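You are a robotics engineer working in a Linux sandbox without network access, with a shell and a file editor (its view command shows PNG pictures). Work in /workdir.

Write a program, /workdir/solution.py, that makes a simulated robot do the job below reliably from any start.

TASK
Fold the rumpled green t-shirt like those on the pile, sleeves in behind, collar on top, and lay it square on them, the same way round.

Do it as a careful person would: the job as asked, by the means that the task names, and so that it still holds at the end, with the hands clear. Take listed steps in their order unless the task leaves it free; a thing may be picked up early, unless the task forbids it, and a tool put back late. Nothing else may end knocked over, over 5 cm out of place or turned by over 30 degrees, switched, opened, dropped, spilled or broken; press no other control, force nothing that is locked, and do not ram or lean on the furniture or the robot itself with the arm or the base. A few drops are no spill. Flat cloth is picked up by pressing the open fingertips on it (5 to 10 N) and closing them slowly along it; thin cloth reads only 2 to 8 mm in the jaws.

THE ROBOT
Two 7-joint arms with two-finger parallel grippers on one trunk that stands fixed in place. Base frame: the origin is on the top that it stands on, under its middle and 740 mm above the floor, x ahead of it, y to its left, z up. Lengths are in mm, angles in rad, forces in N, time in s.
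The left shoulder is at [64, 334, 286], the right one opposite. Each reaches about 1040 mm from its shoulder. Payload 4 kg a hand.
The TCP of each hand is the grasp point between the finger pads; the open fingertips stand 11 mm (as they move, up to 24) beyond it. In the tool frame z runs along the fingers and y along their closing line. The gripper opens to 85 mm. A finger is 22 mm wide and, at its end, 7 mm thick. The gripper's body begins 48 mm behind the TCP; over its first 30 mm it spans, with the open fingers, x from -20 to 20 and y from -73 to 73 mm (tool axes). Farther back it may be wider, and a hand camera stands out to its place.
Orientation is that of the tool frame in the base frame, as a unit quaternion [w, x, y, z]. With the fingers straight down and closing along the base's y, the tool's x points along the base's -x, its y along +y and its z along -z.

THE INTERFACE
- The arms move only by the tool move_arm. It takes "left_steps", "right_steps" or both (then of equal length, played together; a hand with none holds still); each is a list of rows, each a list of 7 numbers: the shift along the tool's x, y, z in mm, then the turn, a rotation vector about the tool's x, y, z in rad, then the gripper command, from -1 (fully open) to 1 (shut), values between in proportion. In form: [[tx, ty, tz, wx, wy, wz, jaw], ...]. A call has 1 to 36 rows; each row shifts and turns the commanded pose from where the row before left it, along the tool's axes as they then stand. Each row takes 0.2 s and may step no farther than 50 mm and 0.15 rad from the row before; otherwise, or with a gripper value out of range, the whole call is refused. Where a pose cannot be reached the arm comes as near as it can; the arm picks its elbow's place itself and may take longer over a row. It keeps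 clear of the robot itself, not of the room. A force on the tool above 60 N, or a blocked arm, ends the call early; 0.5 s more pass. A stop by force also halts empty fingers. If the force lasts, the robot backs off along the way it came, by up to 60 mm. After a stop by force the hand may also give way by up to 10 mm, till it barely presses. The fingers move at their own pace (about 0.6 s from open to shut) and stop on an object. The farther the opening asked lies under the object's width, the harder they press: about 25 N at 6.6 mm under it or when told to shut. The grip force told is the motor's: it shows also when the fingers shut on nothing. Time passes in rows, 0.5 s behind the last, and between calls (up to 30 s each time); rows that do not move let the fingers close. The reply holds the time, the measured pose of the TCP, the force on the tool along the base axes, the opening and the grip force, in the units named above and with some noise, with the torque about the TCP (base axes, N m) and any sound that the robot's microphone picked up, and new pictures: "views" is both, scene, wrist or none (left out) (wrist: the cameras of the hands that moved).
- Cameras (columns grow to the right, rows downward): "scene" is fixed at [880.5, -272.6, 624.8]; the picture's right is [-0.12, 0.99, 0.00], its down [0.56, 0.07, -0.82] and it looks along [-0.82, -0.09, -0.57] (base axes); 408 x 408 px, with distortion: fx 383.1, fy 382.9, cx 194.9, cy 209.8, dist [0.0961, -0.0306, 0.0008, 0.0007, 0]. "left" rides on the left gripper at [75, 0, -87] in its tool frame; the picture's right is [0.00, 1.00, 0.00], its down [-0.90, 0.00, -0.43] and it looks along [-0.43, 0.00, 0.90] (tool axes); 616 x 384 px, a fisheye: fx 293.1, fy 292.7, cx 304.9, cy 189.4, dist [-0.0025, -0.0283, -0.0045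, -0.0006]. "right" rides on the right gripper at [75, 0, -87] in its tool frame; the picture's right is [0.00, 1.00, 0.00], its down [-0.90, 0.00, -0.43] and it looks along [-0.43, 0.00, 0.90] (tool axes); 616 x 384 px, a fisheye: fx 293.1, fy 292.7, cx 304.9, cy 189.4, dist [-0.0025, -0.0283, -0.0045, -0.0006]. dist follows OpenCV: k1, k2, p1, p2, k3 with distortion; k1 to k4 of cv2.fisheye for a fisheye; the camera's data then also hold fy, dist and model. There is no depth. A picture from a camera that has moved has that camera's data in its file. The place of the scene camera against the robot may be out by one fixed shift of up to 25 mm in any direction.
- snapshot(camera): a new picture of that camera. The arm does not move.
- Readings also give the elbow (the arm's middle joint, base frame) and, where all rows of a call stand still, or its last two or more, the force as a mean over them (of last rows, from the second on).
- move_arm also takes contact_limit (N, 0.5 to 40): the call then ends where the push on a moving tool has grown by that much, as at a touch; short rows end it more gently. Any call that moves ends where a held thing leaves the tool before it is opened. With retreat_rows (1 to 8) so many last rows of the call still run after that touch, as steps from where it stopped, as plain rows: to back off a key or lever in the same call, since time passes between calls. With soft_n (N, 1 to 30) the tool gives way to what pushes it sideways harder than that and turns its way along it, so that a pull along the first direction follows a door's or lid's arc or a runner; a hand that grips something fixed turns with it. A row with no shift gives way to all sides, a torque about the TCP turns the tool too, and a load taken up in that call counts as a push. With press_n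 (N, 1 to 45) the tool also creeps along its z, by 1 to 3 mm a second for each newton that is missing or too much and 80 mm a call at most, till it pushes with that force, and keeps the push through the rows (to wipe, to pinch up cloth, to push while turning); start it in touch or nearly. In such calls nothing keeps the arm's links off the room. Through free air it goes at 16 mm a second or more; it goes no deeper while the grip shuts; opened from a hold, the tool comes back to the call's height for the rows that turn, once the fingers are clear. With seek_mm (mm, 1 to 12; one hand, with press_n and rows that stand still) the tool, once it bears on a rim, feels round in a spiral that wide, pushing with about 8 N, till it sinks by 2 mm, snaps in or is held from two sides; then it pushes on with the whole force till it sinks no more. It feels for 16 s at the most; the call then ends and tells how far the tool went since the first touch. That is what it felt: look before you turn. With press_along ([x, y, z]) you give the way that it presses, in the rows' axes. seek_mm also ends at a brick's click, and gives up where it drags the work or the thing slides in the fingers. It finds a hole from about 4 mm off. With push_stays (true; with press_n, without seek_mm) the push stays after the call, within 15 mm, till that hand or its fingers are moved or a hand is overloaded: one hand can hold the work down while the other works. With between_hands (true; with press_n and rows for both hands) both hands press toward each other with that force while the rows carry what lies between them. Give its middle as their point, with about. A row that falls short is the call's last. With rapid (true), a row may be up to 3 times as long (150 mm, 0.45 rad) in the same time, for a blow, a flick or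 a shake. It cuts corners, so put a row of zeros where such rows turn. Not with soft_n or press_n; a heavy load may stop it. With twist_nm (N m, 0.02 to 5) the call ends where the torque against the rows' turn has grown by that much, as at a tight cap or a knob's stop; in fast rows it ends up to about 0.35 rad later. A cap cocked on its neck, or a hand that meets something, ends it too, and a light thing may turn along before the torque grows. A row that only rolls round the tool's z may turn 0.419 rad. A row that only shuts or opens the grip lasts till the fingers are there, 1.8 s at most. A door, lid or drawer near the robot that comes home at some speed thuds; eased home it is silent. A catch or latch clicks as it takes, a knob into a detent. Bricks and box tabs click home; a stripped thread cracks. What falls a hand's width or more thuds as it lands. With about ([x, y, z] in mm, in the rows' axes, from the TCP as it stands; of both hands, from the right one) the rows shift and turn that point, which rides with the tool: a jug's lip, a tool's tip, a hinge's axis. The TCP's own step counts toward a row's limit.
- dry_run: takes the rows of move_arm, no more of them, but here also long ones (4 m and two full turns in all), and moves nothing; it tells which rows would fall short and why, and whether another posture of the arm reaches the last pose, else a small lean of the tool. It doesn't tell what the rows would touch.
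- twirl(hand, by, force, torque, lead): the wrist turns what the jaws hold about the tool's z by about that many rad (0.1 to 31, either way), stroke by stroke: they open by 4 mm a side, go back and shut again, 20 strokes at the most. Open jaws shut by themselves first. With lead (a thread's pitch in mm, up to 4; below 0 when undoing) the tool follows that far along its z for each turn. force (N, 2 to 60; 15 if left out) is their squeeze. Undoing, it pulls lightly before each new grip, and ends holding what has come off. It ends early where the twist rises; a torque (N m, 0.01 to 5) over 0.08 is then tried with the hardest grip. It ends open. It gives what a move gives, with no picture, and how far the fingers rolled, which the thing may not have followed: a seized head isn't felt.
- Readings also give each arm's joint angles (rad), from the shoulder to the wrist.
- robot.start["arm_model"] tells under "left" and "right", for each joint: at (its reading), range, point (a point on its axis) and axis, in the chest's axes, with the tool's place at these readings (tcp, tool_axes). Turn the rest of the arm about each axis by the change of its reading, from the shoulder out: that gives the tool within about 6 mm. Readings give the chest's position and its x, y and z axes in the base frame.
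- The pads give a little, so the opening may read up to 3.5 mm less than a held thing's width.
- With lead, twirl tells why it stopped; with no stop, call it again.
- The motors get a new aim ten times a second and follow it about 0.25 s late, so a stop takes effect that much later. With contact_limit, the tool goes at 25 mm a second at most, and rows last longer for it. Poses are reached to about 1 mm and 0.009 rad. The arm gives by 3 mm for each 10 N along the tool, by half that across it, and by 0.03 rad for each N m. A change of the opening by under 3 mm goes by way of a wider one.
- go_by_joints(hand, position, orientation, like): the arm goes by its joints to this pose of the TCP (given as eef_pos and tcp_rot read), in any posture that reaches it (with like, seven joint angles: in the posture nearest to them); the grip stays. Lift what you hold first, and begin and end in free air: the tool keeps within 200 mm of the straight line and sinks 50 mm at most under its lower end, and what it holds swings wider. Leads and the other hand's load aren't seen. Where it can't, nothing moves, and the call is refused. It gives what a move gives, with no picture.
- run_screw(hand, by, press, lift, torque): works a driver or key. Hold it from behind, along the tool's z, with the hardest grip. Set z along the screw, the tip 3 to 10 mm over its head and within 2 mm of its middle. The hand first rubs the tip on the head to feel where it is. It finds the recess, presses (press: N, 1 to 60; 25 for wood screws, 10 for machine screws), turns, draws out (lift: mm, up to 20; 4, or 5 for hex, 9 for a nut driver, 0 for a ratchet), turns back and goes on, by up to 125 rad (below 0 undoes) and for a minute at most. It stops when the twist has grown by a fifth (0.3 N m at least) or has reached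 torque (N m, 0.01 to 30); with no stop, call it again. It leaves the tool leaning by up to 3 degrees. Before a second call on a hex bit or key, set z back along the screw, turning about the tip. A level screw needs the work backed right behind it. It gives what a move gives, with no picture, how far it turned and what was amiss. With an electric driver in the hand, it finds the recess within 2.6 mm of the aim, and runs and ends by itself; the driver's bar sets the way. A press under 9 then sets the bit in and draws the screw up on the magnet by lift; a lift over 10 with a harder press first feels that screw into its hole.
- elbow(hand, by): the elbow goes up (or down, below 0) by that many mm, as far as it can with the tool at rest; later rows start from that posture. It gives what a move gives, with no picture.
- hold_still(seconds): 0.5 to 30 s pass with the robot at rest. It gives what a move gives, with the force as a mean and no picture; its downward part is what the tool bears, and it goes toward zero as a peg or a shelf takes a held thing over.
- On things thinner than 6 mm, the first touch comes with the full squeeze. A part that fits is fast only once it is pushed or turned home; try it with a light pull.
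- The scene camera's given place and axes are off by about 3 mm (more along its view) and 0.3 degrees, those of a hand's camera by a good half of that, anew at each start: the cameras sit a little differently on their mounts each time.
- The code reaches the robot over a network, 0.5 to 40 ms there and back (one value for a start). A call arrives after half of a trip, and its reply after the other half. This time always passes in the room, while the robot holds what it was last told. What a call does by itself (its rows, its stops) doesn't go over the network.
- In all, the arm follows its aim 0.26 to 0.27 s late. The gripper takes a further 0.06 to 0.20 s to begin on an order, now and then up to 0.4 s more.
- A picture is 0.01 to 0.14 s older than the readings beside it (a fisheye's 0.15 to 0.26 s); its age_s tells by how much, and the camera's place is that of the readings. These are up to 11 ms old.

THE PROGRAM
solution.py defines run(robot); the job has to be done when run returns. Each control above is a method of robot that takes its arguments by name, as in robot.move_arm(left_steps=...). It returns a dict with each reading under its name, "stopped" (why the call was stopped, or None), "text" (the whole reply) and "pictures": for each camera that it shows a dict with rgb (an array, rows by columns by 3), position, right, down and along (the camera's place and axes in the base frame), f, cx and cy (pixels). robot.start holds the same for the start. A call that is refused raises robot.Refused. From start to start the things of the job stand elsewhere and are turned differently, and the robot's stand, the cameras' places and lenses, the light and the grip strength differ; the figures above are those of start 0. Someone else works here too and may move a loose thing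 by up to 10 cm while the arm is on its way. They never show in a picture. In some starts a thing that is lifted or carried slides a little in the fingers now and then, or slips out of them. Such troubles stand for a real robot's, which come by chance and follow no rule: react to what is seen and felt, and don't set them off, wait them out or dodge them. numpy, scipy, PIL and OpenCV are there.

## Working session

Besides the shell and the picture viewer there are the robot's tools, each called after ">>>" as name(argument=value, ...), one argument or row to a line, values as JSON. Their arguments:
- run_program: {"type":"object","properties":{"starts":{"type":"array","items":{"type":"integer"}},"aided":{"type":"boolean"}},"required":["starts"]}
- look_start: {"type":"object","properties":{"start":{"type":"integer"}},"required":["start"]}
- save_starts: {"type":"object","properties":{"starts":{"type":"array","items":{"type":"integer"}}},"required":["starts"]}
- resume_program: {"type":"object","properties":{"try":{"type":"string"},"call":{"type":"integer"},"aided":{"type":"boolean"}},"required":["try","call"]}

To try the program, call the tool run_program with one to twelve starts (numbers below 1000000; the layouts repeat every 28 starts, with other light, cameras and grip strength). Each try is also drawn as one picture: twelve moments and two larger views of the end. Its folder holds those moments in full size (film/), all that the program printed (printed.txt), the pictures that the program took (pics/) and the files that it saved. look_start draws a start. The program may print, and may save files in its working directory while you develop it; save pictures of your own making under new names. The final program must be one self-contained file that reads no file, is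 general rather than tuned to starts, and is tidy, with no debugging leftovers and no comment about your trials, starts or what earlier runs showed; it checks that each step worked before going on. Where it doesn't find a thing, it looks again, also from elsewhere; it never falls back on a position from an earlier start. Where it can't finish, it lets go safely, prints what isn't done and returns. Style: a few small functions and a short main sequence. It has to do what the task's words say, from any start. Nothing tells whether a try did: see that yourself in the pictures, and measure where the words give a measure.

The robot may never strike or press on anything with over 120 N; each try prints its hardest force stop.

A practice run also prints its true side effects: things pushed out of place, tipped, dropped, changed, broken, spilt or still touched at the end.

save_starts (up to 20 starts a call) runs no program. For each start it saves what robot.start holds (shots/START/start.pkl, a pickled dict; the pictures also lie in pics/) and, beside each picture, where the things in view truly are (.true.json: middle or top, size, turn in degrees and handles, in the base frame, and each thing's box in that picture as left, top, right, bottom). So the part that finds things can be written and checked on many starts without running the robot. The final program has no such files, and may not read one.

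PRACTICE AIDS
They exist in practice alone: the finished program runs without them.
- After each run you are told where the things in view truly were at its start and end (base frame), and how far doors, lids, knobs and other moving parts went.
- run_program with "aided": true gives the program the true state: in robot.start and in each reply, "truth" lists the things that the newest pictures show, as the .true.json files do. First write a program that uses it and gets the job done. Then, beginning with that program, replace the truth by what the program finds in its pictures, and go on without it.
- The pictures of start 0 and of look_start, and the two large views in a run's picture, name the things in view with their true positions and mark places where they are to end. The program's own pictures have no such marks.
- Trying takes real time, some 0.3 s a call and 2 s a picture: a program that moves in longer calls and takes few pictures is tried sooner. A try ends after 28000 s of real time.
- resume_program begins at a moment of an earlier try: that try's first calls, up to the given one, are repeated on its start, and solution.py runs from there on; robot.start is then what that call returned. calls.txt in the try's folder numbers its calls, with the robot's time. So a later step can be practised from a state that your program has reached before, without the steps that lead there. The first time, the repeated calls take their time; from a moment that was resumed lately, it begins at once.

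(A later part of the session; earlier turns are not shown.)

View /tmp/a.png

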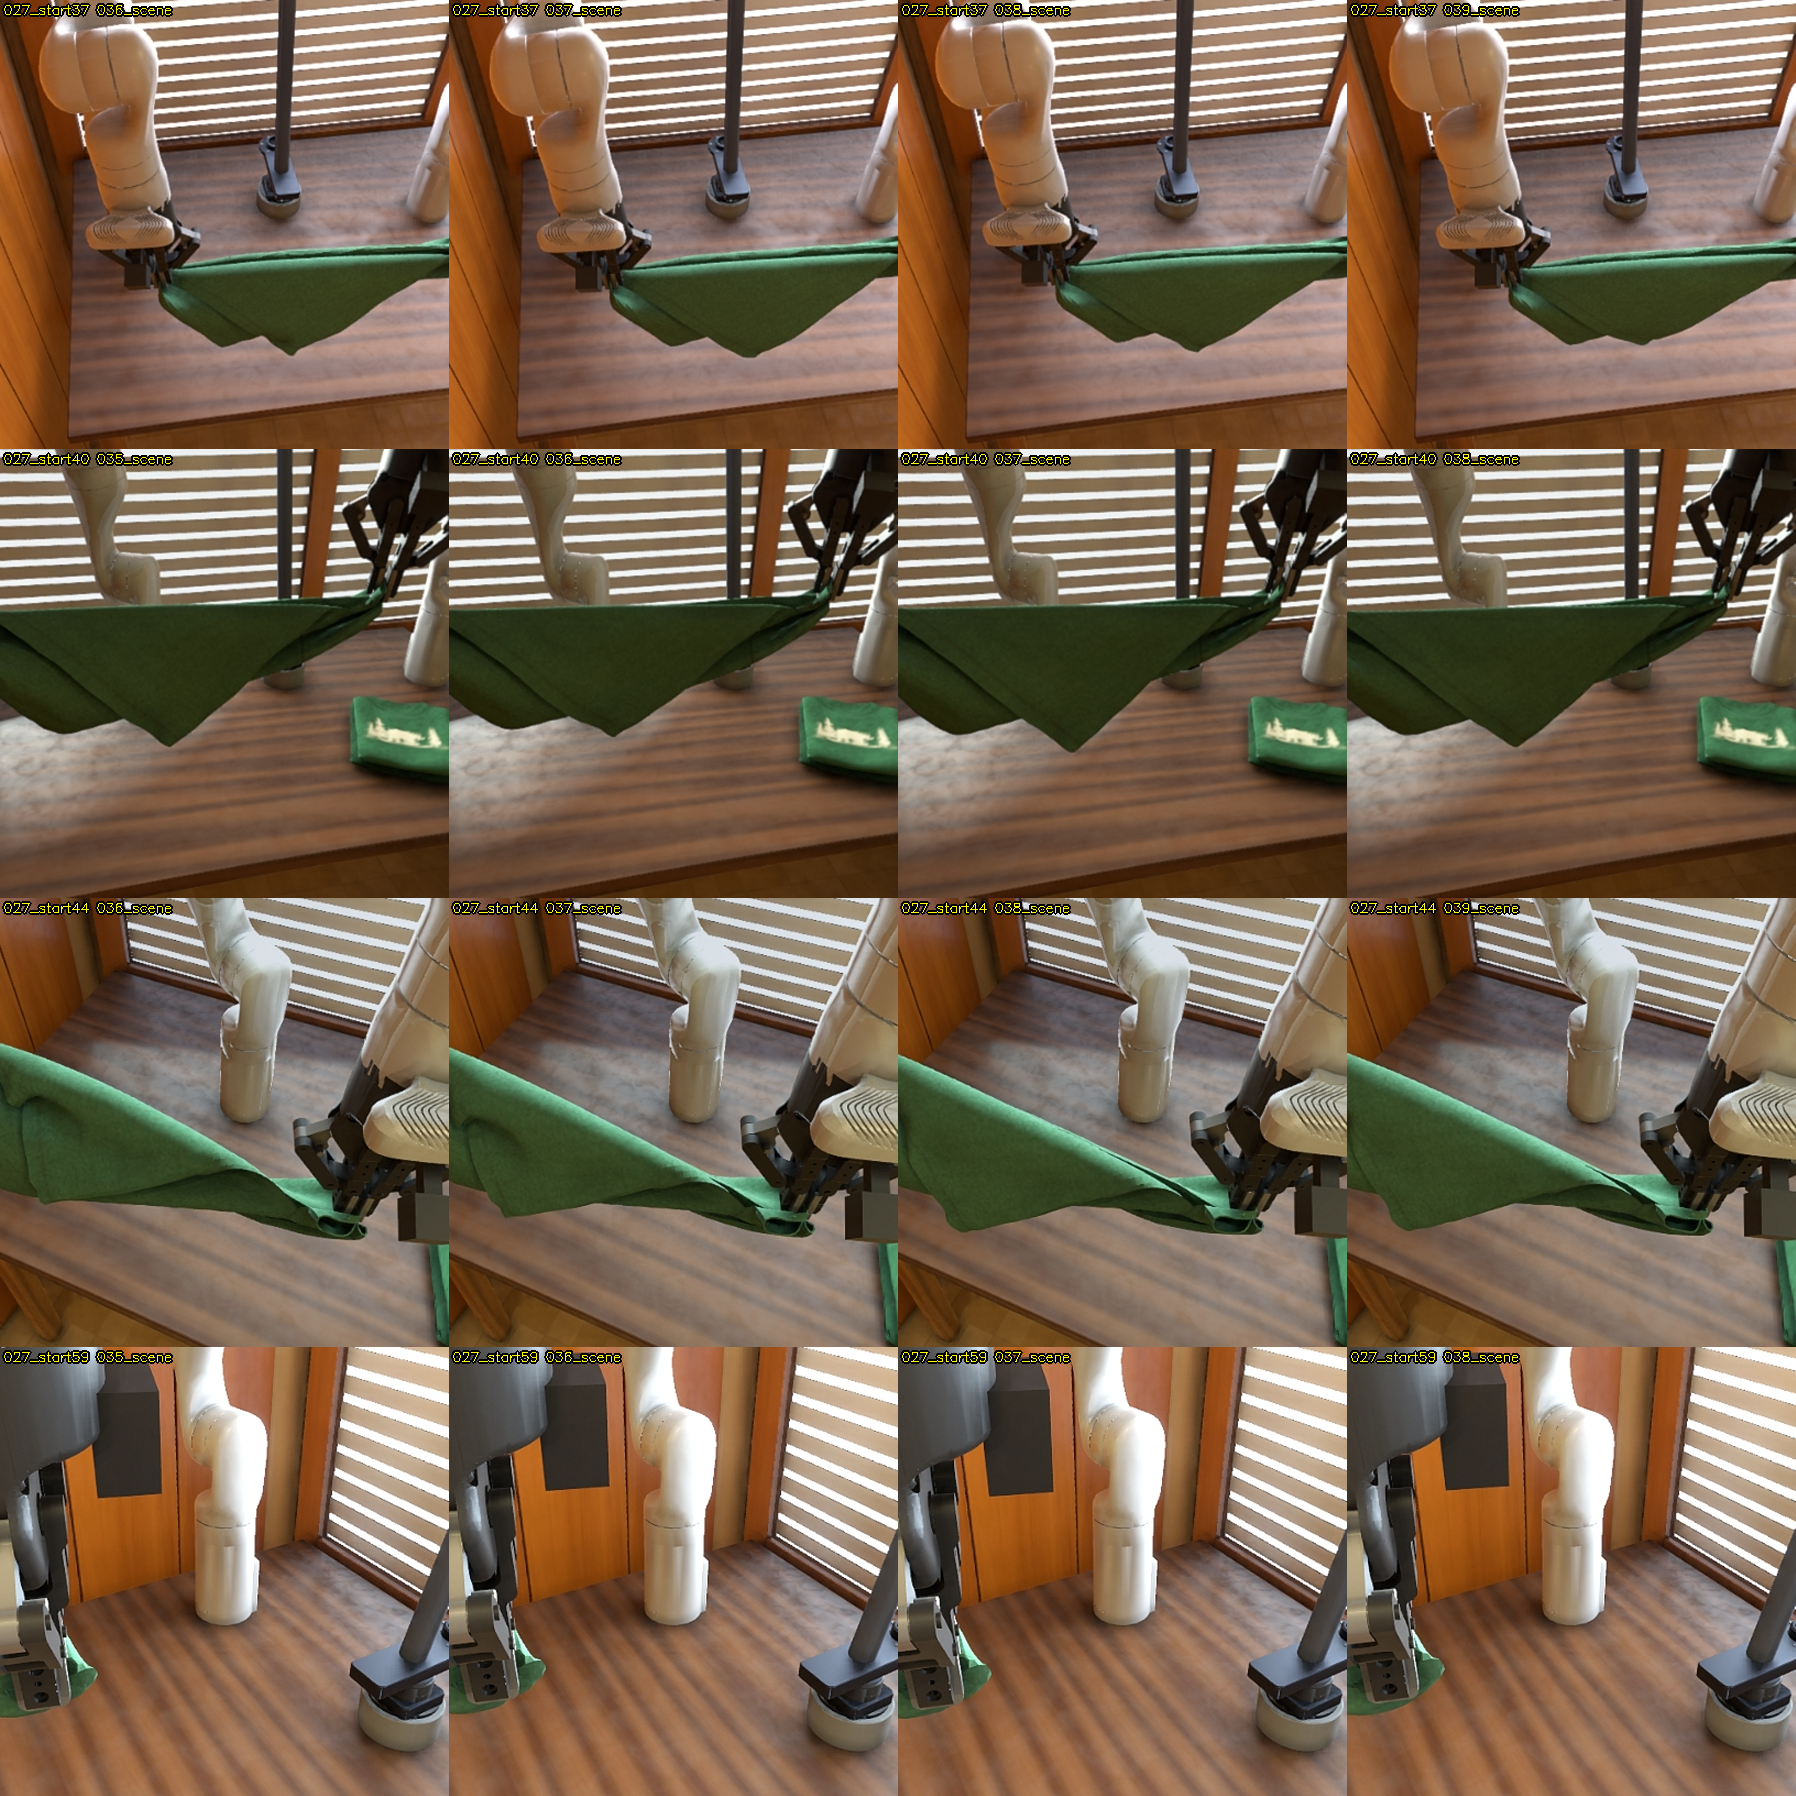

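```bash
cd /workdir && sed -n 1,420p dev/main.py
```

```text
"""Spread a rumpled t-shirt, fold it like those on the pile and lay it on them."""
from collections import namedtuple
from contextlib import suppress
from itertools import permutations

import cv2
import numpy as np
from scipy import ndimage
from scipy.spatial.transform import Rotation

HANDS = ("left", "right")
SIDE = {"left": 1, "right": -1}
SHOULDER = {"left": np.array([60.0, 330.0, 286.0]), "right": np.array([60.0, -330.0, 286.0])}
UPPER_ARM, FOREARM, HAND, TIP = 421.0, 314.0, 334.0, 24.0
CAMERA = np.array([75.0, 0.0, -120.0])
EASY_CAMERA = {"left": -0.7, "right": 0.5}
X, Y, Z = np.eye(3)

CELL = 2.0
CORNER = np.array([-100.0, -900.0])
GRID = CORNER + CELL * np.stack(np.mgrid[:400, :900], -1)

# The shirt's outline, measured along it from the hem and across it from its middle.
HALF_OUTLINE = np.array([(0, 160), (268, 154), (260, 190), (338, 240), (378, 192), (404, 138), (434, 51)], float)
SHIRT_LENGTH, PRINT_PLACE = 434.0, (305.0, 0.0)
PILE_HEIGHT, PILE_SIZE = 42.0, (185.0, 218.0)
APART = 0.13
MOST_STEPS = 30

# The fingers close along `way`. With a tilt the inner finger stays on `point` and the outer one sweeps the edge in.
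Grip = namedtuple("Grip", "point way opening tilt")
Packet = namedtuple("Packet", "middle toward_collar size patch print")


class Trouble(Exception):
    """A step did not work; the hands let go and the shirt is looked at anew."""


# Geometry

def unit(v):
    return np.asarray(v, float) / max(np.linalg.norm(v), 1e-9)


def at(xy, z):
    return np.array([xy[0], xy[1], z], float)


def turn(axis, angle):
    return Rotation.from_rotvec(unit(axis) * angle).as_matrix()


def heading(angle):
    return np.array([np.cos(angle), np.sin(angle)])


def angle_of(v):
    return np.arctan2(v[1], v[0])


def wrap(angle):
    return (angle + np.pi) % (2 * np.pi) - np.pi


def farthest(points, origin):
    return points[np.argmax(np.linalg.norm(points - origin, axis=1))]


def down(camera=0.0):
    """Fingers straight down, with the hand camera standing out toward this heading."""
    return turn(Z, camera) @ np.diag([1.0, -1.0, -1.0])


def easy_camera(hand, way):
    """Of the two headings of the hand camera with which the fingers close along `way`, the one that suits the wrist."""
    return EASY_CAMERA[hand] + wrap(2 * (angle_of(way) + np.pi / 2 - EASY_CAMERA[hand])) / 2


def leaned(rot, toward, angle):
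    """The orientation with the hand's body leaned over in a level direction."""
    return turn(np.cross(Z, at(toward, 0)), angle) @ rot


def posture(hand, pos, rot):
    """The joint angles for this pose with the elbow straight over the line from shoulder to wrist."""
    v = pos - HAND * rot[:, 2] - SHOULDER[hand]
    bend = np.arccos(np.clip((v @ v - UPPER_ARM ** 2 - FOREARM ** 2) / (2 * UPPER_ARM * FOREARM), -1, 1))
    pitch = np.arctan2(np.hypot(*v[:2]), v[2]) - np.arctan2(FOREARM * np.sin(bend), UPPER_ARM + FOREARM * np.cos(bend))
    wrist = (turn(Z, angle_of(v)) @ turn(Y, pitch + bend)).T @ rot @ turn(Z, np.pi)
    roll, flex, spin = Rotation.from_matrix(wrist).as_euler("ZYZ")
    if abs(roll) > np.pi / 2:
        roll, flex, spin = wrap(roll + np.pi), -flex, wrap(spin + np.pi)
    return np.array([-SIDE[hand] * angle_of(v), pitch, 0, bend, SIDE[hand] * roll, flex, SIDE[hand] * spin])


def strain(hand, pos, rot):
    """By how much this pose overtaxes elbow and wrist, or brings the arm near the mast or the other arm's foot."""
    wrist, foot = pos - HAND * rot[:, 2], SHOULDER[hand] * (1, -1, 1)
    arm = np.vstack([np.linspace(SHOULDER[hand], wrist, 16), np.linspace(wrist, pos - 130 * rot[:, 2], 6)])
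    reach, camera = np.linalg.norm(wrist - SHOULDER[hand]), pos + rot @ CAMERA - foot
    return np.clip([3 * (reach - 724), 3 * (270 - reach), 500 * (abs(posture(hand, pos, rot)[5]) - 1.9),
                    105 - np.hypot(*arm.T[:2]).min(), 135 - np.hypot(*(arm - foot).T[:2]).min(),
                    118 - np.linalg.norm(np.maximum(camera, (-999, -999, 0)))], 0, None).sum()


def reachable(hand, pos, rot):
    """The orientation, leaned as little as the arm needs: back for far places, outward for near ones."""
    best, near = (strain(hand, pos, rot), rot), np.linalg.norm(pos - HAND * rot[:, 2] - SHOULDER[hand]) < 280
    ways = np.linspace(unit((pos - SHOULDER[hand])[:2]) * (1 if near else -1), (1, 0), 6)
    for angle in np.arange(0.02, 1.3, 0.02):
        if 25 * angle > best[0]:
            break
        options = (leaned(rot, way, angle) for way in ways)
        best = min(best, *((25 * angle + strain(hand, pos, r), r) for r in options), key=lambda option: option[0])
    return best[1]


# Moving

class Arms:
    """Straight-line moves of one or both hands; a position is that of the shut fingers' tips."""

    def __init__(self, robot):
        self.robot = robot
        self.state = robot.start
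        self.opening = {h: 85.0 for h in HANDS}
        self.wish = {h: self.rot(h) for h in HANDS}

    def pos(self, hand):
        return np.array(self.state[hand + "_eef_pos"], float) + TIP * self.rot(hand)[:, 2]

    def rot(self, hand):
        return Rotation.from_quat(np.roll(self.state[hand + "_tcp_rot"], -1)).as_matrix()

    def width(self, hand):
        return self.state[hand + "_gripper_width"]

    def holding(self):
        return [h for h in HANDS if self.opening[h] == 0 and self.width(h) > 0.8]

    def pose_for(self, hand, pos):
        """The pose here that is nearest to the wished orientation, without winding the last joint to its end."""
        rot, now = reachable(hand, pos, self.wish[hand]), self.state[hand + "_joint angles"][6]
        spin = now + wrap(posture(hand, pos, rot)[6] - now)
        return pos, rot @ turn(Z, SIDE[hand] * (np.clip(spin, -2.85, 2.85) - spin))

    def rows(self, legs, hold):
        """The rows for these legs. Each maps hands to (position, orientation, opening); None stays as it is."""
        hands = [h for h in HANDS if any(h in leg for leg in legs)]
        now = {h: (self.pos(h), self.rot(h), self.opening[h]) for h in hands}
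        rows = {h: [] for h in hands}
        for leg in legs:
            goal, count = dict(now), leg.get("rows", 1)
            for h in set(leg) & set(HANDS):
                pos, rot, opening = (*leg[h], None, None)[:3]
                self.wish[h] = self.wish[h] if rot is None else rot
                self.opening[h] = self.opening[h] if opening is None else opening
                pose = now[h][:2] if pos is None else self.pose_for(h, np.array(pos, float))
                goal[h] = (*pose, self.opening[h])
                count = max(count, np.linalg.norm(pose[0] - now[h][0]) / leg.get("step", 46),
                            Rotation.from_matrix(now[h][1].T @ pose[1]).magnitude() / 0.148)
            count = int(np.ceil(count))
            for h in hands:
                (p, r, w), (q, s, v) = now[h], goal[h]
                spin = Rotation.from_matrix(r.T @ s).as_rotvec() / count
                swing = TIP * (Z - Rotation.from_rotvec(spin).apply(Z))
                for i in range(count):
                    shift = (r @ Rotation.from_rotvec(spin * i).as_matrix()).T @ (q - p) / count + swing
                    rows[h].append([*shift, *spin, 1 - 2 * (w + (v - w) * (i + 1) / count) / 85])
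            now = goal
        return {h: np.array(rows[h] + [[0] * 6 + rows[h][-1][6:]] * hold) for h in hands}

    def go(self, *legs, hold=0, **options):
        """Plays the legs; a stop that was not asked for is trouble."""
        rows = self.rows(legs, hold)
        for i in range(0, max(map(len, rows.values())), 36):
            self.state = self.robot.move_arm(**{h + "_steps": r[i:i + 36].tolist() for h, r in rows.items()}, **options)
            if "contact_limit" in options:
                break
            if self.state["stopped"] or "out of reach" in self.state["text"]:
                raise Trouble(self.state["stopped"] or "a place was out of reach")

    def carry(self, *legs, **options):
        """Like go, and checks that the cloth is still in the fingers."""
        self.go(*legs, **options)
        if len(self.holding()) < sum(self.opening[h] == 0 for h in HANDS):
            raise Trouble("the cloth slipped out of the fingers")

    def travel(self, poses):
        """Takes the empty hands through free air to these (position, orientation), by their joints."""
        def room(order):
            first, second = order[0], order[-1]
            return min(np.linalg.norm(np.linspace(self.pos(a), poses[a][0], 20)[:, :2] - b[:2], axis=1).min()
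                       for a, b in ((first, self.pos(second)), (second, poses[first][0])))

        for order in sorted(permutations(poses), key=room, reverse=True):
            try:
                for hand in order:
                    pos, self.wish[hand] = np.array(poses[hand][0], float), poses[hand][1]
                    rot = reachable(hand, pos, self.wish[hand])
                    self.state = self.robot.go_by_joints(
                        hand=hand, position=(pos - TIP * rot[:, 2]).tolist(), like=posture(hand, pos, rot).tolist(),
                        orientation=np.roll(Rotation.from_matrix(rot).as_quat(), 1).tolist())
                    if self.state["stopped"]:
                        raise Trouble(self.state["stopped"])
                return
            except self.robot.Refused:
                continue
        raise Trouble("the arms are in each other's way")


def pinch(arms, grips, apart=0.0, level=0.0):
    """Presses the open fingers on the cloth and closes them slowly; `apart` leans the hands away from each other."""
    middle = np.mean([grip.point for grip in grips.values()], axis=0)
    start, above = {}, {}
    for h, (point, way, opening, tilt) in grips.items():
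        start[h] = point + way * (opening / 2 if tilt else 0)
        above[h] = (at(start[h], level + 110), leaned(leaned(down(easy_camera(h, way)), way, tilt), point - middle, apart))
    arms.travel(above)
    arms.go({h: (at(start[h], level + 50), None, g.opening) for h, g in grips.items()},
            {h: (at(start[h], level + 5 + g.tilt * g.opening / 2 + 11 * apart),) for h, g in grips.items()})
    shut = {h: (arms.pos(h) + at(g.point - start[h], -g.tilt * g.opening / 4), None, 0) for h, g in grips.items()}
    arms.go({**{h: (None,) for h in grips}, "rows": 4}, {**shut, "rows": 8}, hold=1, press_n=7)
    if len(arms.holding()) < len(grips):
        raise Trouble("the fingers shut on nothing")


def release(arms, wipe, rise=90):
    """Opens the fingers, strokes the held end down and lifts the hands."""
    hands = [h for h in HANDS if arms.opening[h] == 0]
    arms.go({h: (None, None, 26) for h in hands}, hold=1)
    arms.go({h: (arms.pos(h) + at(wipe, 6),) for h in hands}, {h: (arms.pos(h) + at(wipe, rise),) for h in hands})


# Seeing

def pixels(picture, points):
    """Where points of the base frame lie in a hand camera's picture, and whether they can be seen."""
    d = points - picture["position"]
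    x, y, z = d @ picture["right"], d @ picture["down"], d @ picture["along"]
    r = np.hypot(x, y) + 1e-9
    theta = np.arctan2(r, z)
    scale = theta * np.polyval([*picture["dist"][3::-1], 1], theta ** 2) / r
    x, y = x * scale, y * scale
    u, v = picture["f"] * x + picture["cx"], picture["fy"] * y + picture["cy"]
    rows, cols = picture["rgb"].shape[:2]
    fingers = ((y > 0.09) & (np.abs(x) > 0.29)) | (y > 0.53)
    seen = (theta < 1.0) & (u > 1) & (u < cols - 2) & (v > 1) & (v < rows - 2) & ~fingers
    return u.astype(np.float32), v.astype(np.float32), seen


class View:
    """The plane at height z seen from above, each cell taken from the nearest camera that shows it."""

    def __init__(self, pictures, z=5.0):
        points = np.dstack([GRID, np.full(GRID.shape[:2], z)])
        self.rgb = np.zeros(points.shape, np.uint8)
        nearest = np.full(points.shape[:2], np.inf)
        for picture in pictures:
            u, v, seen = pixels(picture, points)
            distance = np.linalg.norm(points - picture["position"], axis=-1)
            take = seen & (distance < nearest)
            self.rgb[take] = cv2.remap(np.ascontiguousarray(picture["rgb"]), u, v, cv2.INTER_LINEAR)[take]
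            nearest[take] = distance[take]
        self.seen = np.isfinite(nearest)
        r, g, b = np.moveaxis(np.log(cv2.GaussianBlur(self.rgb, (0, 0), 0.7) + 6.0), -1, 0)
        self.yellow = 2 * g - r - b
        green = ndimage.binary_opening((g - r > 0.1) & (g - b > 0.03) & self.seen)
        if not green.any():
            raise Trouble("no green cloth is in view")
        self.pale = ndimage.binary_opening((np.minimum(r, b) > np.median(g[green]) - 0.05) & (g - r > -0.12) & ~green)
        self.cloth = ndimage.binary_fill_holes(ndimage.binary_closing(green, iterations=2))

    def patches(self, without=False):
        """The pieces of green cloth, largest first."""
        labels, count = ndimage.label(self.cloth & ~np.asarray(without))
        found = [labels == i for i in range(1, count + 1) if area(labels == i) > 8000]
        return sorted(found, key=area, reverse=True)


def area(patch):
    return np.count_nonzero(patch) * CELL ** 2


def sample(image, points):
    cells = np.clip(np.rint((points - CORNER) / CELL).astype(int), 0, np.array(image.shape[:2]) - 1)
    return image[cells[..., 0], cells[..., 1]]


def depth_in(patch):
    """How far each cell lies inside the patch's rim; below zero outside."""
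    return CELL * (ndimage.distance_transform_edt(patch) - ndimage.distance_transform_edt(~patch))


def resampled(polygon, step):
    closed = np.vstack([polygon, polygon[:1]])
    run_ = np.r_[0, np.cumsum(np.linalg.norm(np.diff(closed, axis=0), axis=1))]
    return np.stack([np.interp(np.arange(0, run_[-1], step), run_, closed[:, i]) for i in (0, 1)], -1)


def rim(patch):
    """Evenly spaced points around a patch."""
    contour = max(cv2.findContours(patch.astype(np.uint8), cv2.RETR_EXTERNAL, cv2.CHAIN_APPROX_NONE)[0], key=len)
    return resampled(ndimage.gaussian_filter1d(CORNER + CELL * contour[:, 0, ::-1], 1.0, axis=0, mode="wrap"), 2.0)


def first_rise(profile, places):
    """The place at which the table's colour first gives way to a yellower one."""
    known = np.isfinite(profile)
    profile, places = ndimage.median_filter(profile[known], 5), places[known]
    rise = np.array([profile[i + 2:i + 12].min() - np.median(profile[i - 12:i - 2]) for i in range(12, len(profile) - 12)])
    if not len(rise) or rise.max() < 0.1:
        raise Trouble("the table's edges are not in view")
    first = np.argmax(rise > max(0.1, 0.5 * rise.max()))
    return places[12 + first + int(np.argmax(np.gradient(profile)[12 + first:24 + first]))]


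def table_edges(view):
    """The x of the table's front edge and the y of the wall at its right end."""
    bare = np.ma.array(view.yellow, mask=~view.seen | ndimage.binary_dilation(view.cloth, iterations=8))
    x, y = GRID[:, 0, 0], GRID[0, :, 1]
    front = first_rise(np.ma.median(bare[x > 250][:, np.abs(y - 50) < 300], axis=1).filled(np.nan), x[x > 250])
    rows = bare[(x > 180) & (x < front - 10)][:, y < -250]
    return front, first_rise(np.ma.median(rows, axis=0).filled(np.nan)[::-1], y[y < -250][::-1])


def print_on(view, patch):
    """The cells of the pale print that lie within a patch's hull."""
    hull = np.zeros(patch.shape, np.uint8)
    cv2.fillConvexPoly(hull, cv2.convexHull(np.argwhere(patch)[:, ::-1].astype(np.int32)), 1)
    return view.pale & ndimage.binary_erosion(hull, iterations=8)


def packets(view):
    """The folded shirts in view that lie print up, the one that shows most of its print first."""
    found = []
    for patch in view.patches():
        pale = GRID[print_on(view, patch)]
        if 25000 < area(patch) < 70000 and len(pale) * CELL ** 2 > 400:
            middle, size, degrees = cv2.minAreaRect(GRID[patch].astype(np.float32))
            along = heading(np.radians(degrees) + (np.pi / 2 if size[0] < size[1] else 0))
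            along *= np.sign((middle - pale.mean(0)) @ along) or 1
            found.append(Packet(np.array(middle), along, np.sort(size), patch, pale))
    return sorted(found, key=lambda packet: -len(packet.print))


def outline(folds):
    """The outline of the shirt with none, the near one or both of its sides folded in."""
    points = np.vstack([HALF_OUTLINE, HALF_OUTLINE[::-1] * (1, -1)])
    points[:, 1] = np.clip(points[:, 1], -90 if folds > 0 else -999, 90 if folds > 1 else 999)
    return resampled(points, 12.0)


def axes(angle):
    """The directions along and across a shirt; across is away from the robot when the collar is to its left."""
    return np.array([heading(angle), heading(angle - np.pi / 2)])


class Shirt:
    """The shirt as it lies: its patch, and the pose in which its outline best follows the patch's rim."""

    def __init__(self, view, patch, folds):
        self.patch, self.rim, self.depth = patch, rim(patch), depth_in(patch)
        self.print = GRID[view.pale & patch & (self.depth > 12)]
        self.face_up = len(self.print) * CELL ** 2 > 800
        self.misses = np.minimum(np.abs(self.depth), 20) + 0.1 * np.clip(self.depth, 0, 100)
        self.outline = outline(folds)
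        angles = np.pi / 2 + np.arange(-0.6, 0.61, 0.1) if folds else np.arange(0, 6.28, 0.1)
        coarse = sorted((self.fit(GRID[patch].mean(0), a, 96, 8) for a in angles), key=lambda c: c[0])[:6]
        fine = (self.fit(p, a + d, 10, 2) for _, a, p in coarse for d in np.arange(-0.06, 0.07, 0.015))
        self.miss, self.angle, centre = min(fine, key=lambda c: c[0])
        self.along, self.across = axes(self.angle)
        self.origin = centre - self.outline.mean(0) @ axes(self.angle)
        v, u = self.outline.T
        misses = np.minimum(np.abs(sample(self.depth, self.origin + self.outline @ axes(self.angle))), 40)
        self.side_miss, self.hem_miss = misses[(u > 30) & (v > 30)].mean(), misses[(v < 5) & (u > -90)].mean()

    def fit(self, centre, angle, reach, step):
        middle = self.outline.mean(0)
        shifts = centre + np.stack(np.mgrid[-reach:reach + 1:step, -reach:reach + 1:step], -1).reshape(-1, 2)
        costs = sample(self.misses, shifts[:, None] + (self.outline - middle) @ axes(angle)).mean(1)
        if self.face_up:
            off = np.linalg.norm(shifts + (PRINT_PLACE - middle) @ axes(angle) - self.print.mean(0), axis=1)
            costs += 0.05 * np.clip(off - 35, 0, 200)
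        return costs.min(), angle, shifts[costs.argmin()]

    def lies_ready(self):
        """Whether it lies spread and face up, with its collar to the robot's left."""
        spread = self.side_miss < 9 and self.hem_miss < 16 and area(self.patch) > 115000
        return spread and self.face_up and self.along[1] > 0.9

    def place(self, v, u):
        return self.origin + v * self.along + u * self.across

    def local(self, points):
        return (points - self.origin) @ axes(self.angle).T

    def ends(self, u):
        """Where the cloth begins and ends along the line at this distance from its middle."""
        return self.span(1, u)

    def sides(self, v):
        """Where the cloth begins and ends across the line at this distance from its hem."""
        return self.span(0, v)

    def span(self, axis, value):
        points = self.local(GRID[self.patch])
        found = points[np.abs(points[:, axis] - value) < 6, 1 - axis]
        if not len(found):
            raise Trouble("the shirt does not lie as its outline says")
        return found.min(), found.max()

    def nearest(self, point, depth, front):
        """The nearest place that is this deep in the cloth and on the table."""
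        points = GRID[(self.depth >= depth) & (GRID[..., 0] < front - 34)]
        return points[np.argmin(np.linalg.norm(points - point, axis=1))]

    def corner(self, tip, depth=34):
        """A grip on a corner or lobe of the rim."""
        near = GRID[self.patch & (np.linalg.norm(GRID - tip, axis=-1) < 60)]
```

```bash
cd /workdir && sed -n 420,741p dev/main.py; cat dev/dbg.py dev/short.py dev/mk.sh
```

```text
        near = GRID[self.patch & (np.linalg.norm(GRID - tip, axis=-1) < 60)]
        way = unit(tip - near.mean(0))
        return Grip(tip - depth * way, way, depth + 10, 0.1)


class Table:
    """The table's edges, the pile, and the free place where the shirt is worked."""

    def __init__(self, pictures):
        self.front, self.wall = table_edges(View(pictures))
        self.near = max(self.front - 350, 75.0)
        found = packets(View(pictures, PILE_HEIGHT))
        if not found:
            raise Trouble("the pile is not in view")
        self.set_pile(found[0])

    def set_pile(self, pile):
        self.pile, self.taken = pile, ndimage.binary_dilation(pile.patch, iterations=12)
        self.end = min(GRID[pile.patch][:, 1].min() - 80, 230.0)
        self.y = max(min(-60.0, self.end - 220), self.wall + 340)

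    def clear_of_edges(self, points):
        """Those of the points at which the fingers find the table under them."""
        points = points[(points[:, 0] < self.front - 18) & (points[:, 1] < self.end + 45)]
        if not len(points):
            raise Trouble("no part of the shirt lies on the free place")
        return points

    def follow_pile(self, pictures):
        """Notes where the pile is now, if it can be seen bare."""
        for pile in packets(View(pictures, PILE_HEIGHT)):
            if np.linalg.norm(pile.middle - self.pile.middle) < 130 and np.abs(pile.size - PILE_SIZE).max() < 30:
                self.set_pile(pile)
                return True
        return False


def look(arms, left, right):
    """Pictures from both hands, held high over these two y."""
    rot = leaned(down(), X, 0.12)
    arms.travel({"left": ((440, left, 400), rot), "right": ((440, right, 400), rot)})
    arms.go({h: (None, None, 85) for h in HANDS}, hold=1, views="wrist")
    return [arms.state["pictures"][h] for h in HANDS]


def survey(arms):
    """Brings the hands away from the table's ends, unwinding the wrists, and looks over the whole table."""
    arms.go({h: ((420, 200 * SIDE[h], 380), arms.rot(h) @ turn(Z, -0.7 * SIDE[h] * arms.state[h + "_joint angles"][6]))
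             for h in HANDS})
    for places in ((300, -150), (450, -250), (150, -200)):
        try:
            return Table(look(arms, *places))
        except Trouble as trouble:
            print("Looking again:", trouble)
    raise Trouble("the table and the pile were not found")


def look_at_pile(arms, table):
    y = table.pile.middle[1]
    return look(arms, y, min(y - 300, 0))[:1]


def find_shirt(arms, table):
    """A view of the free place and the shirt's patch in it; no patch if the shirt is not there."""
    for y in (table.y, table.y + 120):
        pictures = look(arms, y + 150, y - 150)
        table.follow_pile(pictures)
        view = View(pictures)
        patches = [p for p in view.patches(without=table.taken) if GRID[p][:, 1].mean() < table.end + 50]
        if patches:
            return view, patches[0]
    return view, None


# Spreading

def make_room(arms, table, hand, y):
    """Takes the other hand out of the way of this one, which is to work at this y."""
    if hand == "right":
        swing = np.clip((y - 20) / 300, -0.3, 1.2)
        arms.travel({"left": (at(SHOULDER["left"][:2] + 420 * heading(swing), 400), down(swing))})
    else:
        arms.travel({"right": ((440, np.clip(y - 320, table.wall + 150, 0), 400), down())})


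def draw_out(arms, table, hand, side=1):
    """Lifts the held shirt high and draws it out along the free place, to the left (1) or to the right (-1)."""
    x, y, z = arms.pos(hand)
    right_end = max(table.end - 550, table.wall + 150) if hand == "right" else table.y
    begin, end = (right_end, table.end) if side > 0 else (table.end - 40, right_end)
    arms.carry({hand: ((min(x + 30, table.front), y, min(z + 150, 450)),)}, {hand: ((450, (y + begin) / 2, 420),)},
               {hand: ((450, begin, 500), down())})
    arms.travel({hand: ((table.front - 80, begin, 500), down())})
    arms.carry({hand: ((table.front - 180, end, 14),)})
    release(arms, (0, 20 * side))


def drag_out(arms, table, shirt, away_from, side=1):
    """Draws the shirt out by the tip that lies farthest from a point, which frees what is tucked in."""
    make_room(arms, table, "right", table.end)
    pinch(arms, {"right": shirt.corner(farthest(table.clear_of_edges(shirt.rim), away_from))})
    draw_out(arms, table, "right", side)


def drag_back(arms, table, shirt, away_from):
    """Draws the shirt out to the right by a corner of its hem, so that the opposite sleeve trails."""
    drag_out(arms, table, shirt, away_from, -1)


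def take_back(arms, table):
    """Draws a shirt that lies badly on or beside the pile back to the free place."""
    view = View(look_at_pile(arms, table), PILE_HEIGHT / 2)
    beside = view.patches(without=table.taken)
    point = GRID.reshape(-1, 2)[np.argmax(depth_in(beside[0]))] if beside else table.pile.middle
    make_room(arms, table, "left", table.y)
    pinch(arms, {"left": Grip(point, Y[:2], 60, 0)}, level=0 if beside else PILE_HEIGHT + 5)
    draw_out(arms, table, "left")


def lay_inward(arms, table, left_x, right_x, y):
    """Lifts the shirt between both hands, draws its top edge taut and lays it in over the table's edge."""
    span = np.linalg.norm(arms.pos("left") - arms.pos("right")) - 10

    def both(x, z, skew=0):
        return {h: ((x + s * skew / 2, y + s * span / 2, z),) for h, s in zip(HANDS, (1, -1))}

    arms.carry({h: (arms.pos(h) + (10, -4 * SIDE[h], 100),) for h in HANDS}, both(table.front - 30, 380))
    span += 200
    arms.carry({**both(table.front - 30, 380), "step": 3}, contact_limit=2)
    span = np.linalg.norm(arms.pos("left") - arms.pos("right")) - 4
    x, skew = (left_x + right_x) / 2, left_x - right_x
    span = np.sqrt(span ** 2 - skew ** 2)
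    arms.carry(both(table.front + 35, 370, skew), both(table.front + 35, 200, skew),
               both(table.front - 130, 75, skew), both(x, 12, skew))


def open_out(arms, table, shirt):
    """Spreads the drawn-out shirt between its two ends, which are a sleeve and the opposite corner of the hem."""
    points = table.clear_of_edges(shirt.rim)
    corner = farthest(points, (table.front - 180, table.end))
    pinch(arms, {"left": shirt.corner(farthest(points, corner), 38), "right": shirt.corner(corner, 38)})
    lay_inward(arms, table, table.near + 10, table.near + 55, table.y)
    release(arms, (-15, 0))


def side_grips(table, shirt):
    """Grips on the far side: at the hem's corner and at the shoulder, or at the sleeve if the shoulder is tucked in."""
    points = table.clear_of_edges(shirt.rim)
    v, u = shirt.local(points).T
    corner = shirt.corner(points[np.argmax(u - 1.3 * v)], 36)
    shoulder = shirt.nearest(shirt.place(385, 140), 16, table.front)
    if np.linalg.norm(shoulder - shirt.place(385, 140)) > 70:
        return {"left": shirt.corner(points[np.argmax(u + 0.7 * v)], 38), "right": corner}
    return {"left": Grip(shoulder, shirt.across, 46, 0), "right": corner}


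def turn_over(arms, table, shirt):
    """Lifts the shirt by its far side and lays it down again, flatter and on its other face."""
    pinch(arms, side_grips(table, shirt))
    lay_inward(arms, table, table.near + 15, table.near, table.y)
    release(arms, (-25, 0))


# Folding

def fold_near_side(arms, table, shirt):
    """Lifts the face-up shirt on its far fold line, so that this side falls behind, and lays it face down."""
    u = shirt.sides(40)[1] - 58
    grips = {"left": Grip(shirt.place(shirt.ends(96)[1] - 15, 96), shirt.across, 44, 0),
             "right": Grip(shirt.place(shirt.ends(u)[0] + 34, u), -shirt.along, 44, 0.1)}
    pinch(arms, grips)
    lay_inward(arms, table, table.near + 38, table.near + 48, max(min(table.y, -160), table.wall + 310))
    release(arms, (-25, 0))


def fold_far_side(arms, table, shirt):
    """Lays the far side and its sleeve over the face-down shirt."""
    places = np.arange(40, 380, 20.0)
    near = np.polyfit(places, [shirt.sides(v)[0] for v in places], 1)
    hinge = shirt.place(0, np.polyval(near, 0) + 174)
    outward = axes(angle_of(shirt.place(420, np.polyval(near, 420) + 192) - hinge))[1]
    u = shirt.sides(40)[1]
    hem = shirt.place(shirt.ends(u - 20)[0] + 16, u - 28)
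    points = shirt.local(shirt.rim)
    tip = shirt.corner(shirt.place(*points[np.argmax(points[:, 1] + 0.3 * points[:, 0])]))
    sleeve = tip.point - tip.way * max(0, tip.point[0] + tip.opening * tip.way[0] + 4 - table.front) / tip.way[0]
    pinch(arms, {"left": Grip(sleeve, shirt.across, 42, 0.08), "right": Grip(hem, shirt.across, 36, 0.1)})
    held, rots = {"left": sleeve, "right": hem}, dict(arms.wish)
    radius = {h: (held[h] - hinge) @ outward for h in HANDS}
    swing = {"left": 7 * shirt.along - radius["left"] * outward, "right": -radius["right"] * outward}
    arms.carry(*({"step": 30, **{h: (at(held[h] + swing[h] * (1 - np.cos(a)), 12 + 0.8 * radius[h] * np.sin(a)),
                                     leaned(rots[h], -outward, 0.08 * a)) for h in HANDS}}
                 for a in np.linspace(0.6, np.pi, 6)))
    release(arms, -50 * outward)


def abreast(middle, angle, z, span, lean):
    """Both hands side by side across the heading, leaned toward it and a little apart."""
    along, across = axes(angle)
    rot = leaned(down(angle - np.pi / 2), along, lean)
    return {h: (at(middle + s * across * span / 2, z), leaned(rot, s * across, APART)) for h, s in zip(HANDS, (-1, 1))}


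def over(pile, s, z, span, lean=0.0):
    """Both hands abreast over the pile, `s` from its middle away from the collar and `z` above it."""
    return abreast(pile.middle - s * pile.toward_collar, angle_of(-pile.toward_collar), PILE_HEIGHT + z, span, lean)


def drape(arms, pile, middle, angle, span):
    """Lifts the strip by its shoulders, lays its hem half on the pile and the collar half back over it."""
    out = angle_of(-pile.toward_collar)
    arms.carry({**abreast(middle + (10, -10), angle, 80, span, 0.1), "step": 20},
               abreast(middle + (50, 20), angle, 250, span, 0.05), abreast(middle + (100, 70), angle - 0.4, 425, span, 0))
    places = np.linspace([*middle + (100, 70), angle - 0.4], [*pile.middle + 30 * heading(out), out], 4)[1:]
    arms.carry(*({**abreast(place[:2], place[2], 440, span, 0), "step": 30} for place in places))
    arms.carry({**over(pile, -62, 394, span), "step": 20}, hold=3)
    arms.carry(*({**over(pile, s, z, span), "step": 30} for s, z in ((-45, 368), (50, 277), (140, 190))))
    with suppress(Trouble):
        arms.carry(*({**over(pile, s, z, span), "step": 30} for s, z in ((80, 150), (0, 85), (-50, 24))))


def smooth_shoulder(arms, table, side):
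    """Holds the shirt down behind a shoulder with one finger, while the other strokes the shoulder flat."""
    pile = table.pile
    point = pile.middle + 15 * pile.toward_collar + 68 * side * axes(angle_of(pile.toward_collar))[1]
    rots = {h: leaned(down(easy_camera(h, pile.toward_collar)), pile.toward_collar, 0.05) for h in HANDS}
    hand = min(HANDS, key=lambda h: strain(h, at(point + 40 * pile.toward_collar, PILE_HEIGHT + 10), rots[h]))
    make_room(arms, table, hand, point[1])
    arms.travel({hand: (at(point, PILE_HEIGHT + 110), rots[hand])})
    arms.go({hand: (None, None, 0), "rows": 3}, {hand: (at(point, PILE_HEIGHT + 22),), "step": 30})
    spread = arms.pos(hand) + at(41 * pile.toward_collar, -11)
    arms.go({hand: (None,), "rows": 5}, {hand: (spread, None, 82), "rows": 10}, press_n=4)
    arms.go({hand: (arms.pos(hand) + 90 * Z,)})


def lies_square(arms, table):
    """Whether the pile's top shows one outline and the print where the pile had them."""
    pile = table.pile
    return any(np.linalg.norm(top.middle - pile.middle) < 20 and top.toward_collar @ pile.toward_collar > 0.97
               and (top.size < pile.size + 45).all() and len(top.print) > 0.5 * len(pile.print)
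               and np.linalg.norm(top.print.mean(0) - pile.print.mean(0)) < 40
               for top in packets(View(look_at_pile(arms, table), PILE_HEIGHT + 20)))


def lay_on_pile(arms, table, shirt):
    """Takes the folded strip by both shoulders and lays it, folded in half, on the pile."""
    if not table.follow_pile(look_at_pile(arms, table)):
        raise Trouble("the pile is not in view")
    u, span = np.mean(shirt.sides(380)), 146
    spots = {h: shirt.place(shirt.ends(u + s * span / 2)[1] - 52, u + s * span / 2) for h, s in zip(HANDS, (-1, 1))}
    pinch(arms, {h: Grip(spots[h], shirt.along, 64, 0.14) for h in HANDS}, APART)
    drape(arms, table.pile, np.mean(list(spots.values()), axis=0), shirt.angle, span - 5)
    release(arms, 40 * table.pile.toward_collar, 35)
    arms.go(over(table.pile, 0, 130, span))
    make_room(arms, table, "left", table.pile.middle[1])
    for side in (1, -1):
        smooth_shoulder(arms, table, side)
    if not lies_square(arms, table):
        raise Trouble("the shirt does not lie square on the pile")


# The job

def let_go(arms, table):
    """Opens and raises the hands; a shirt that hangs from one of them is first laid on the free place."""
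    keep = [h for h in arms.holding() if arms.pos(h)[2] > 150 or arms.pos(h)[1] > table.end + 50][:1]
    free = [h for h in HANDS if h not in keep]
    with suppress(Trouble):
        arms.go({h: (None, None, 40) for h in free}, hold=1)
        arms.go({h: (at(arms.pos(h), max(arms.pos(h)[2], 130)),) for h in free})
    with suppress(Trouble):
        for hand in keep:
            make_room(arms, table, hand, max(table.end, arms.pos(hand)[1]) if hand == "right" else table.y)
            draw_out(arms, table, hand)


def next_step(arms, table, tried, troubles):
    """Looks at the shirt and returns the step that suits it as it lies, with what that step needs."""
    view, patch = find_shirt(arms, table)
    if patch is None:
        return (take_back,)
    last, stuck = tried[-1] if tried else None, troubles >= 2
    for folds in {fold_near_side: [1], fold_far_side: [2, 1], lay_on_pile: [2]}.get(last, []):
        shirt = Shirt(view, patch, folds)
        if shirt.miss < 12 - folds and not shirt.face_up and not stuck:
            return (fold_far_side if folds == 1 else lay_on_pile), shirt
    shirt = Shirt(view, patch, 0)
    if not stuck:
        if last is (drag_back if troubles else drag_out):
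            return drag_back, shirt, (table.front - 180, table.end)
        if last is (open_out if troubles else drag_back):
            return open_out, shirt
        if shirt.lies_ready():
            return fold_near_side, shirt
        span = np.linalg.norm(np.subtract(*(grip.point for grip in side_grips(table, shirt).values())))
        if area(patch) > 70000 and abs(wrap(shirt.angle - 2)) < 1.75 and 210 < span < 460 and tried[-5:] != [turn_over] * 5:
            return turn_over, shirt
        if area(patch) > 90000:
            return drag_back, shirt, shirt.place(SHIRT_LENGTH, 0)
    count = tried.count(drag_out)
    return drag_out, shirt, GRID[patch].mean(0) - (330 if count else 30) * heading(1.6 * (1 - count))


def run(robot):
    arms, tried, troubles = Arms(robot), [], 0
    try:
        table = survey(arms)
    except Trouble as trouble:
        return print("Not done, the shirt was not touched:", trouble)
    while len(tried) < MOST_STEPS and troubles < 6:
        try:
            step, *needs = next_step(arms, table, tried, troubles)
            tried.append(step)
            step(arms, table, *needs)
            if step is lay_on_pile:
                return
            troubles = 0
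        except Trouble as trouble:
            print("Looking again:", trouble)
            let_go(arms, table)
            troubles += 1
    print("Not done: the shirt does not lie folded on the pile.")


# ---- development hooks ----
import time as _time, os as _os, pickle as _pickle, traceback as _tb
np.set_printoptions(precision=1, suppress=True, linewidth=200)
_START = int(_os.path.basename(_os.getcwd()).split('start')[-1]) if 'start' in _os.path.basename(_os.getcwd()) else -1
class _Spy:
    def __init__(self, robot):
        self._r = robot; self.start = robot.start; self.Refused = robot.Refused; self.log = open('moves.txt', 'w'); self.n = 0; self.clock = robot.start['clock']
    def __getattr__(self, name):
        def call(**kw):
            t = _time.time()
            if name == 'move_arm' and 'views' not in kw:
                st = _D.get('step')
                if 'contact_limit' in kw: kw['views'] = 'scene'
                elif st == 'lay_on_pile' and (kw.get('left_steps') or [[0]])[-1][-1] > -0.9: kw['views'] = 'both'
                elif st == 'fold_far_side' and 'press_n' not in kw and (kw.get('left_steps') or [[0]])[-1][-1] > 0.9: kw['views'] = 'both'
            try:
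                s = getattr(self._r, name)(**kw)
            except self._r.Refused as e:
                self.n += 1; print('  REFUSED', self.n, name, kw.get('hand'), kw.get('position'), e); raise
            self.n += 1; self.clock = s.get('clock', self.clock)
            if name != 'snapshot':
                hs = [h for h in HANDS if h + '_steps' in kw or kw.get('hand') == h]
                line = '%d %s %s rt%.0f t%.1f %s ' % (self.n, name[:5], len(kw.get('left_steps', kw.get('right_steps', []))), _time.time() - t, s['clock'], 'STOP ' + s['stopped'][:70] if s['stopped'] else '')
                line += ' '.join('%s %s w%.1f F%s q%s e%s' % (h[0], np.round(s[h + '_eef_pos']).astype(int), s[h + '_gripper_width'], np.array(s[h + '_ft_force']), np.array(s[h + '_joint angles']), np.round(s[h + '_elbow']).astype(int)) for h in hs)
                for l in s['text'].splitlines():
                    if 'out of reach' in l or 'sound' in l or 'heard' in l or 'slip' in l:
                        line += '\n   ! ' + l; print('  !', self.n, l)
                if s['stopped'] and 'as much as was asked' not in s['stopped']: print('  STOP', self.n, s['stopped'])
                self.log.write(line + '\n'); self.log.flush()
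            return s
        return call
_D = dict(n=0, im=None, spy=None, name='')
def _px(p):
    return np.rint((np.asarray(p)[..., 1::-1] - CORNER[::-1]) / CELL * 2).astype(np.int32)
def _save():
    im, cy = _D['im'], _D['cy']
    c = int((cy - CORNER[1]) / CELL * 2); c = min(max(c, 380), im.shape[1] - 380)
    cv2.imwrite(_D['name'], im[80:660, c - 380:c + 380, ::-1])
def _new(view, name, cy):
    _D['n'] += 1
    _D.update(im=cv2.resize(view.rgb, None, fx=2, fy=2, interpolation=cv2.INTER_CUBIC), name='v%02d_%s.png' % (_D['n'], name), cy=cy)
_Shirt_init = Shirt.__init__
def _shirt_init(self, view, patch, folds):
    _Shirt_init(self, view, patch, folds)
    _new(view, 'shirt%d' % folds, GRID[patch].mean(0)[1])
    for p in _px(self.origin + self.outline @ axes(self.angle)): cv2.circle(_D['im'], tuple(map(int, p)), 1, (255, 0, 255), -1)
    _save()
    print('[%d] %s %.0fk miss %.1f/%.0f/%.0f ang %.0f print %d' % (_D['spy'].n, _D['name'][:-4], area(patch) / 1000, self.miss, self.side_miss, self.hem_miss, np.degrees(self.angle), len(self.print) * 4), end='')
Shirt.__init__ = _shirt_init
_packets = packets
def packets(view):
    ps = _packets(view); keep = dict(_D)
    if _D.get('quiet'): return ps
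    _new(view, 'pile', ps[0].middle[1] if ps else 300)
    for p in ps:
        cv2.polylines(_D['im'], [_px(cv2.boxPoints(cv2.minAreaRect(GRID[p.patch].astype(np.float32))))], True, (255, 0, 255), 1)
        print('[%d] %s' % (_D['spy'].n, _D['name'][:-4]), p.middle, 'out %.1f' % np.degrees(angle_of(-p.toward_collar)), p.size, 'print', p.print.mean(0), len(p.print) * 4)
    _save(); keep['n'] = _D['n']; _D.update(keep)
    return ps
_find_shirt = find_shirt
def find_shirt(arms, table):
    _D['quiet'] = True; was = table.pile.middle
    try: return _find_shirt(arms, table)
    finally:
        _D['quiet'] = False
        if np.linalg.norm(table.pile.middle - was) > 15: print('  pile followed to', table.pile.middle, table.pile.size)
_pinch = pinch
def pinch(arms, grips, *a, **k):
    if _D['im'] is not None:
        for h, g in grips.items():
            cv2.arrowedLine(_D['im'], tuple(map(int, _px(g.point - (0 if g.tilt else g.way * g.opening / 2)))), tuple(map(int, _px(g.point + g.way * g.opening * (1 if g.tilt else .5)))), (255, 0, 0) if h == 'left' else (0, 128, 255), 2)
        _save()
    try:
        return _pinch(arms, grips, *a, **k)
    finally:
        print('', ' '.join('%s(%.0f,%.0f) w%.1f' % (h[0], *g.point, arms.width(h)) for h, g in grips.items()))
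_next_step = next_step
def next_step(*a):
    s = _next_step(*a); _D['step'] = s[0].__name__; print('  ->', _D['step'], end=''); return s
_run = run
def run(robot):
    _D['spy'] = _Spy(robot)
    try:
        _run(_D['spy'])
    except Exception:
        print(_tb.format_exc()[-700:])

MOST_STEPS = 11
_lies_square = lies_square
def lies_square(arms, table):
    global MOST_STEPS
    MOST_STEPS = 0
    ok = _lies_square(arms, table); print('SQUARE', ok); return ok
#!/bin/bash
cd /workdir; cat dev/main.py dev/dbg.py "$@" > solution.py; python3 -c "import runpy; runpy.run_path('solution.py')" && echo ok
```

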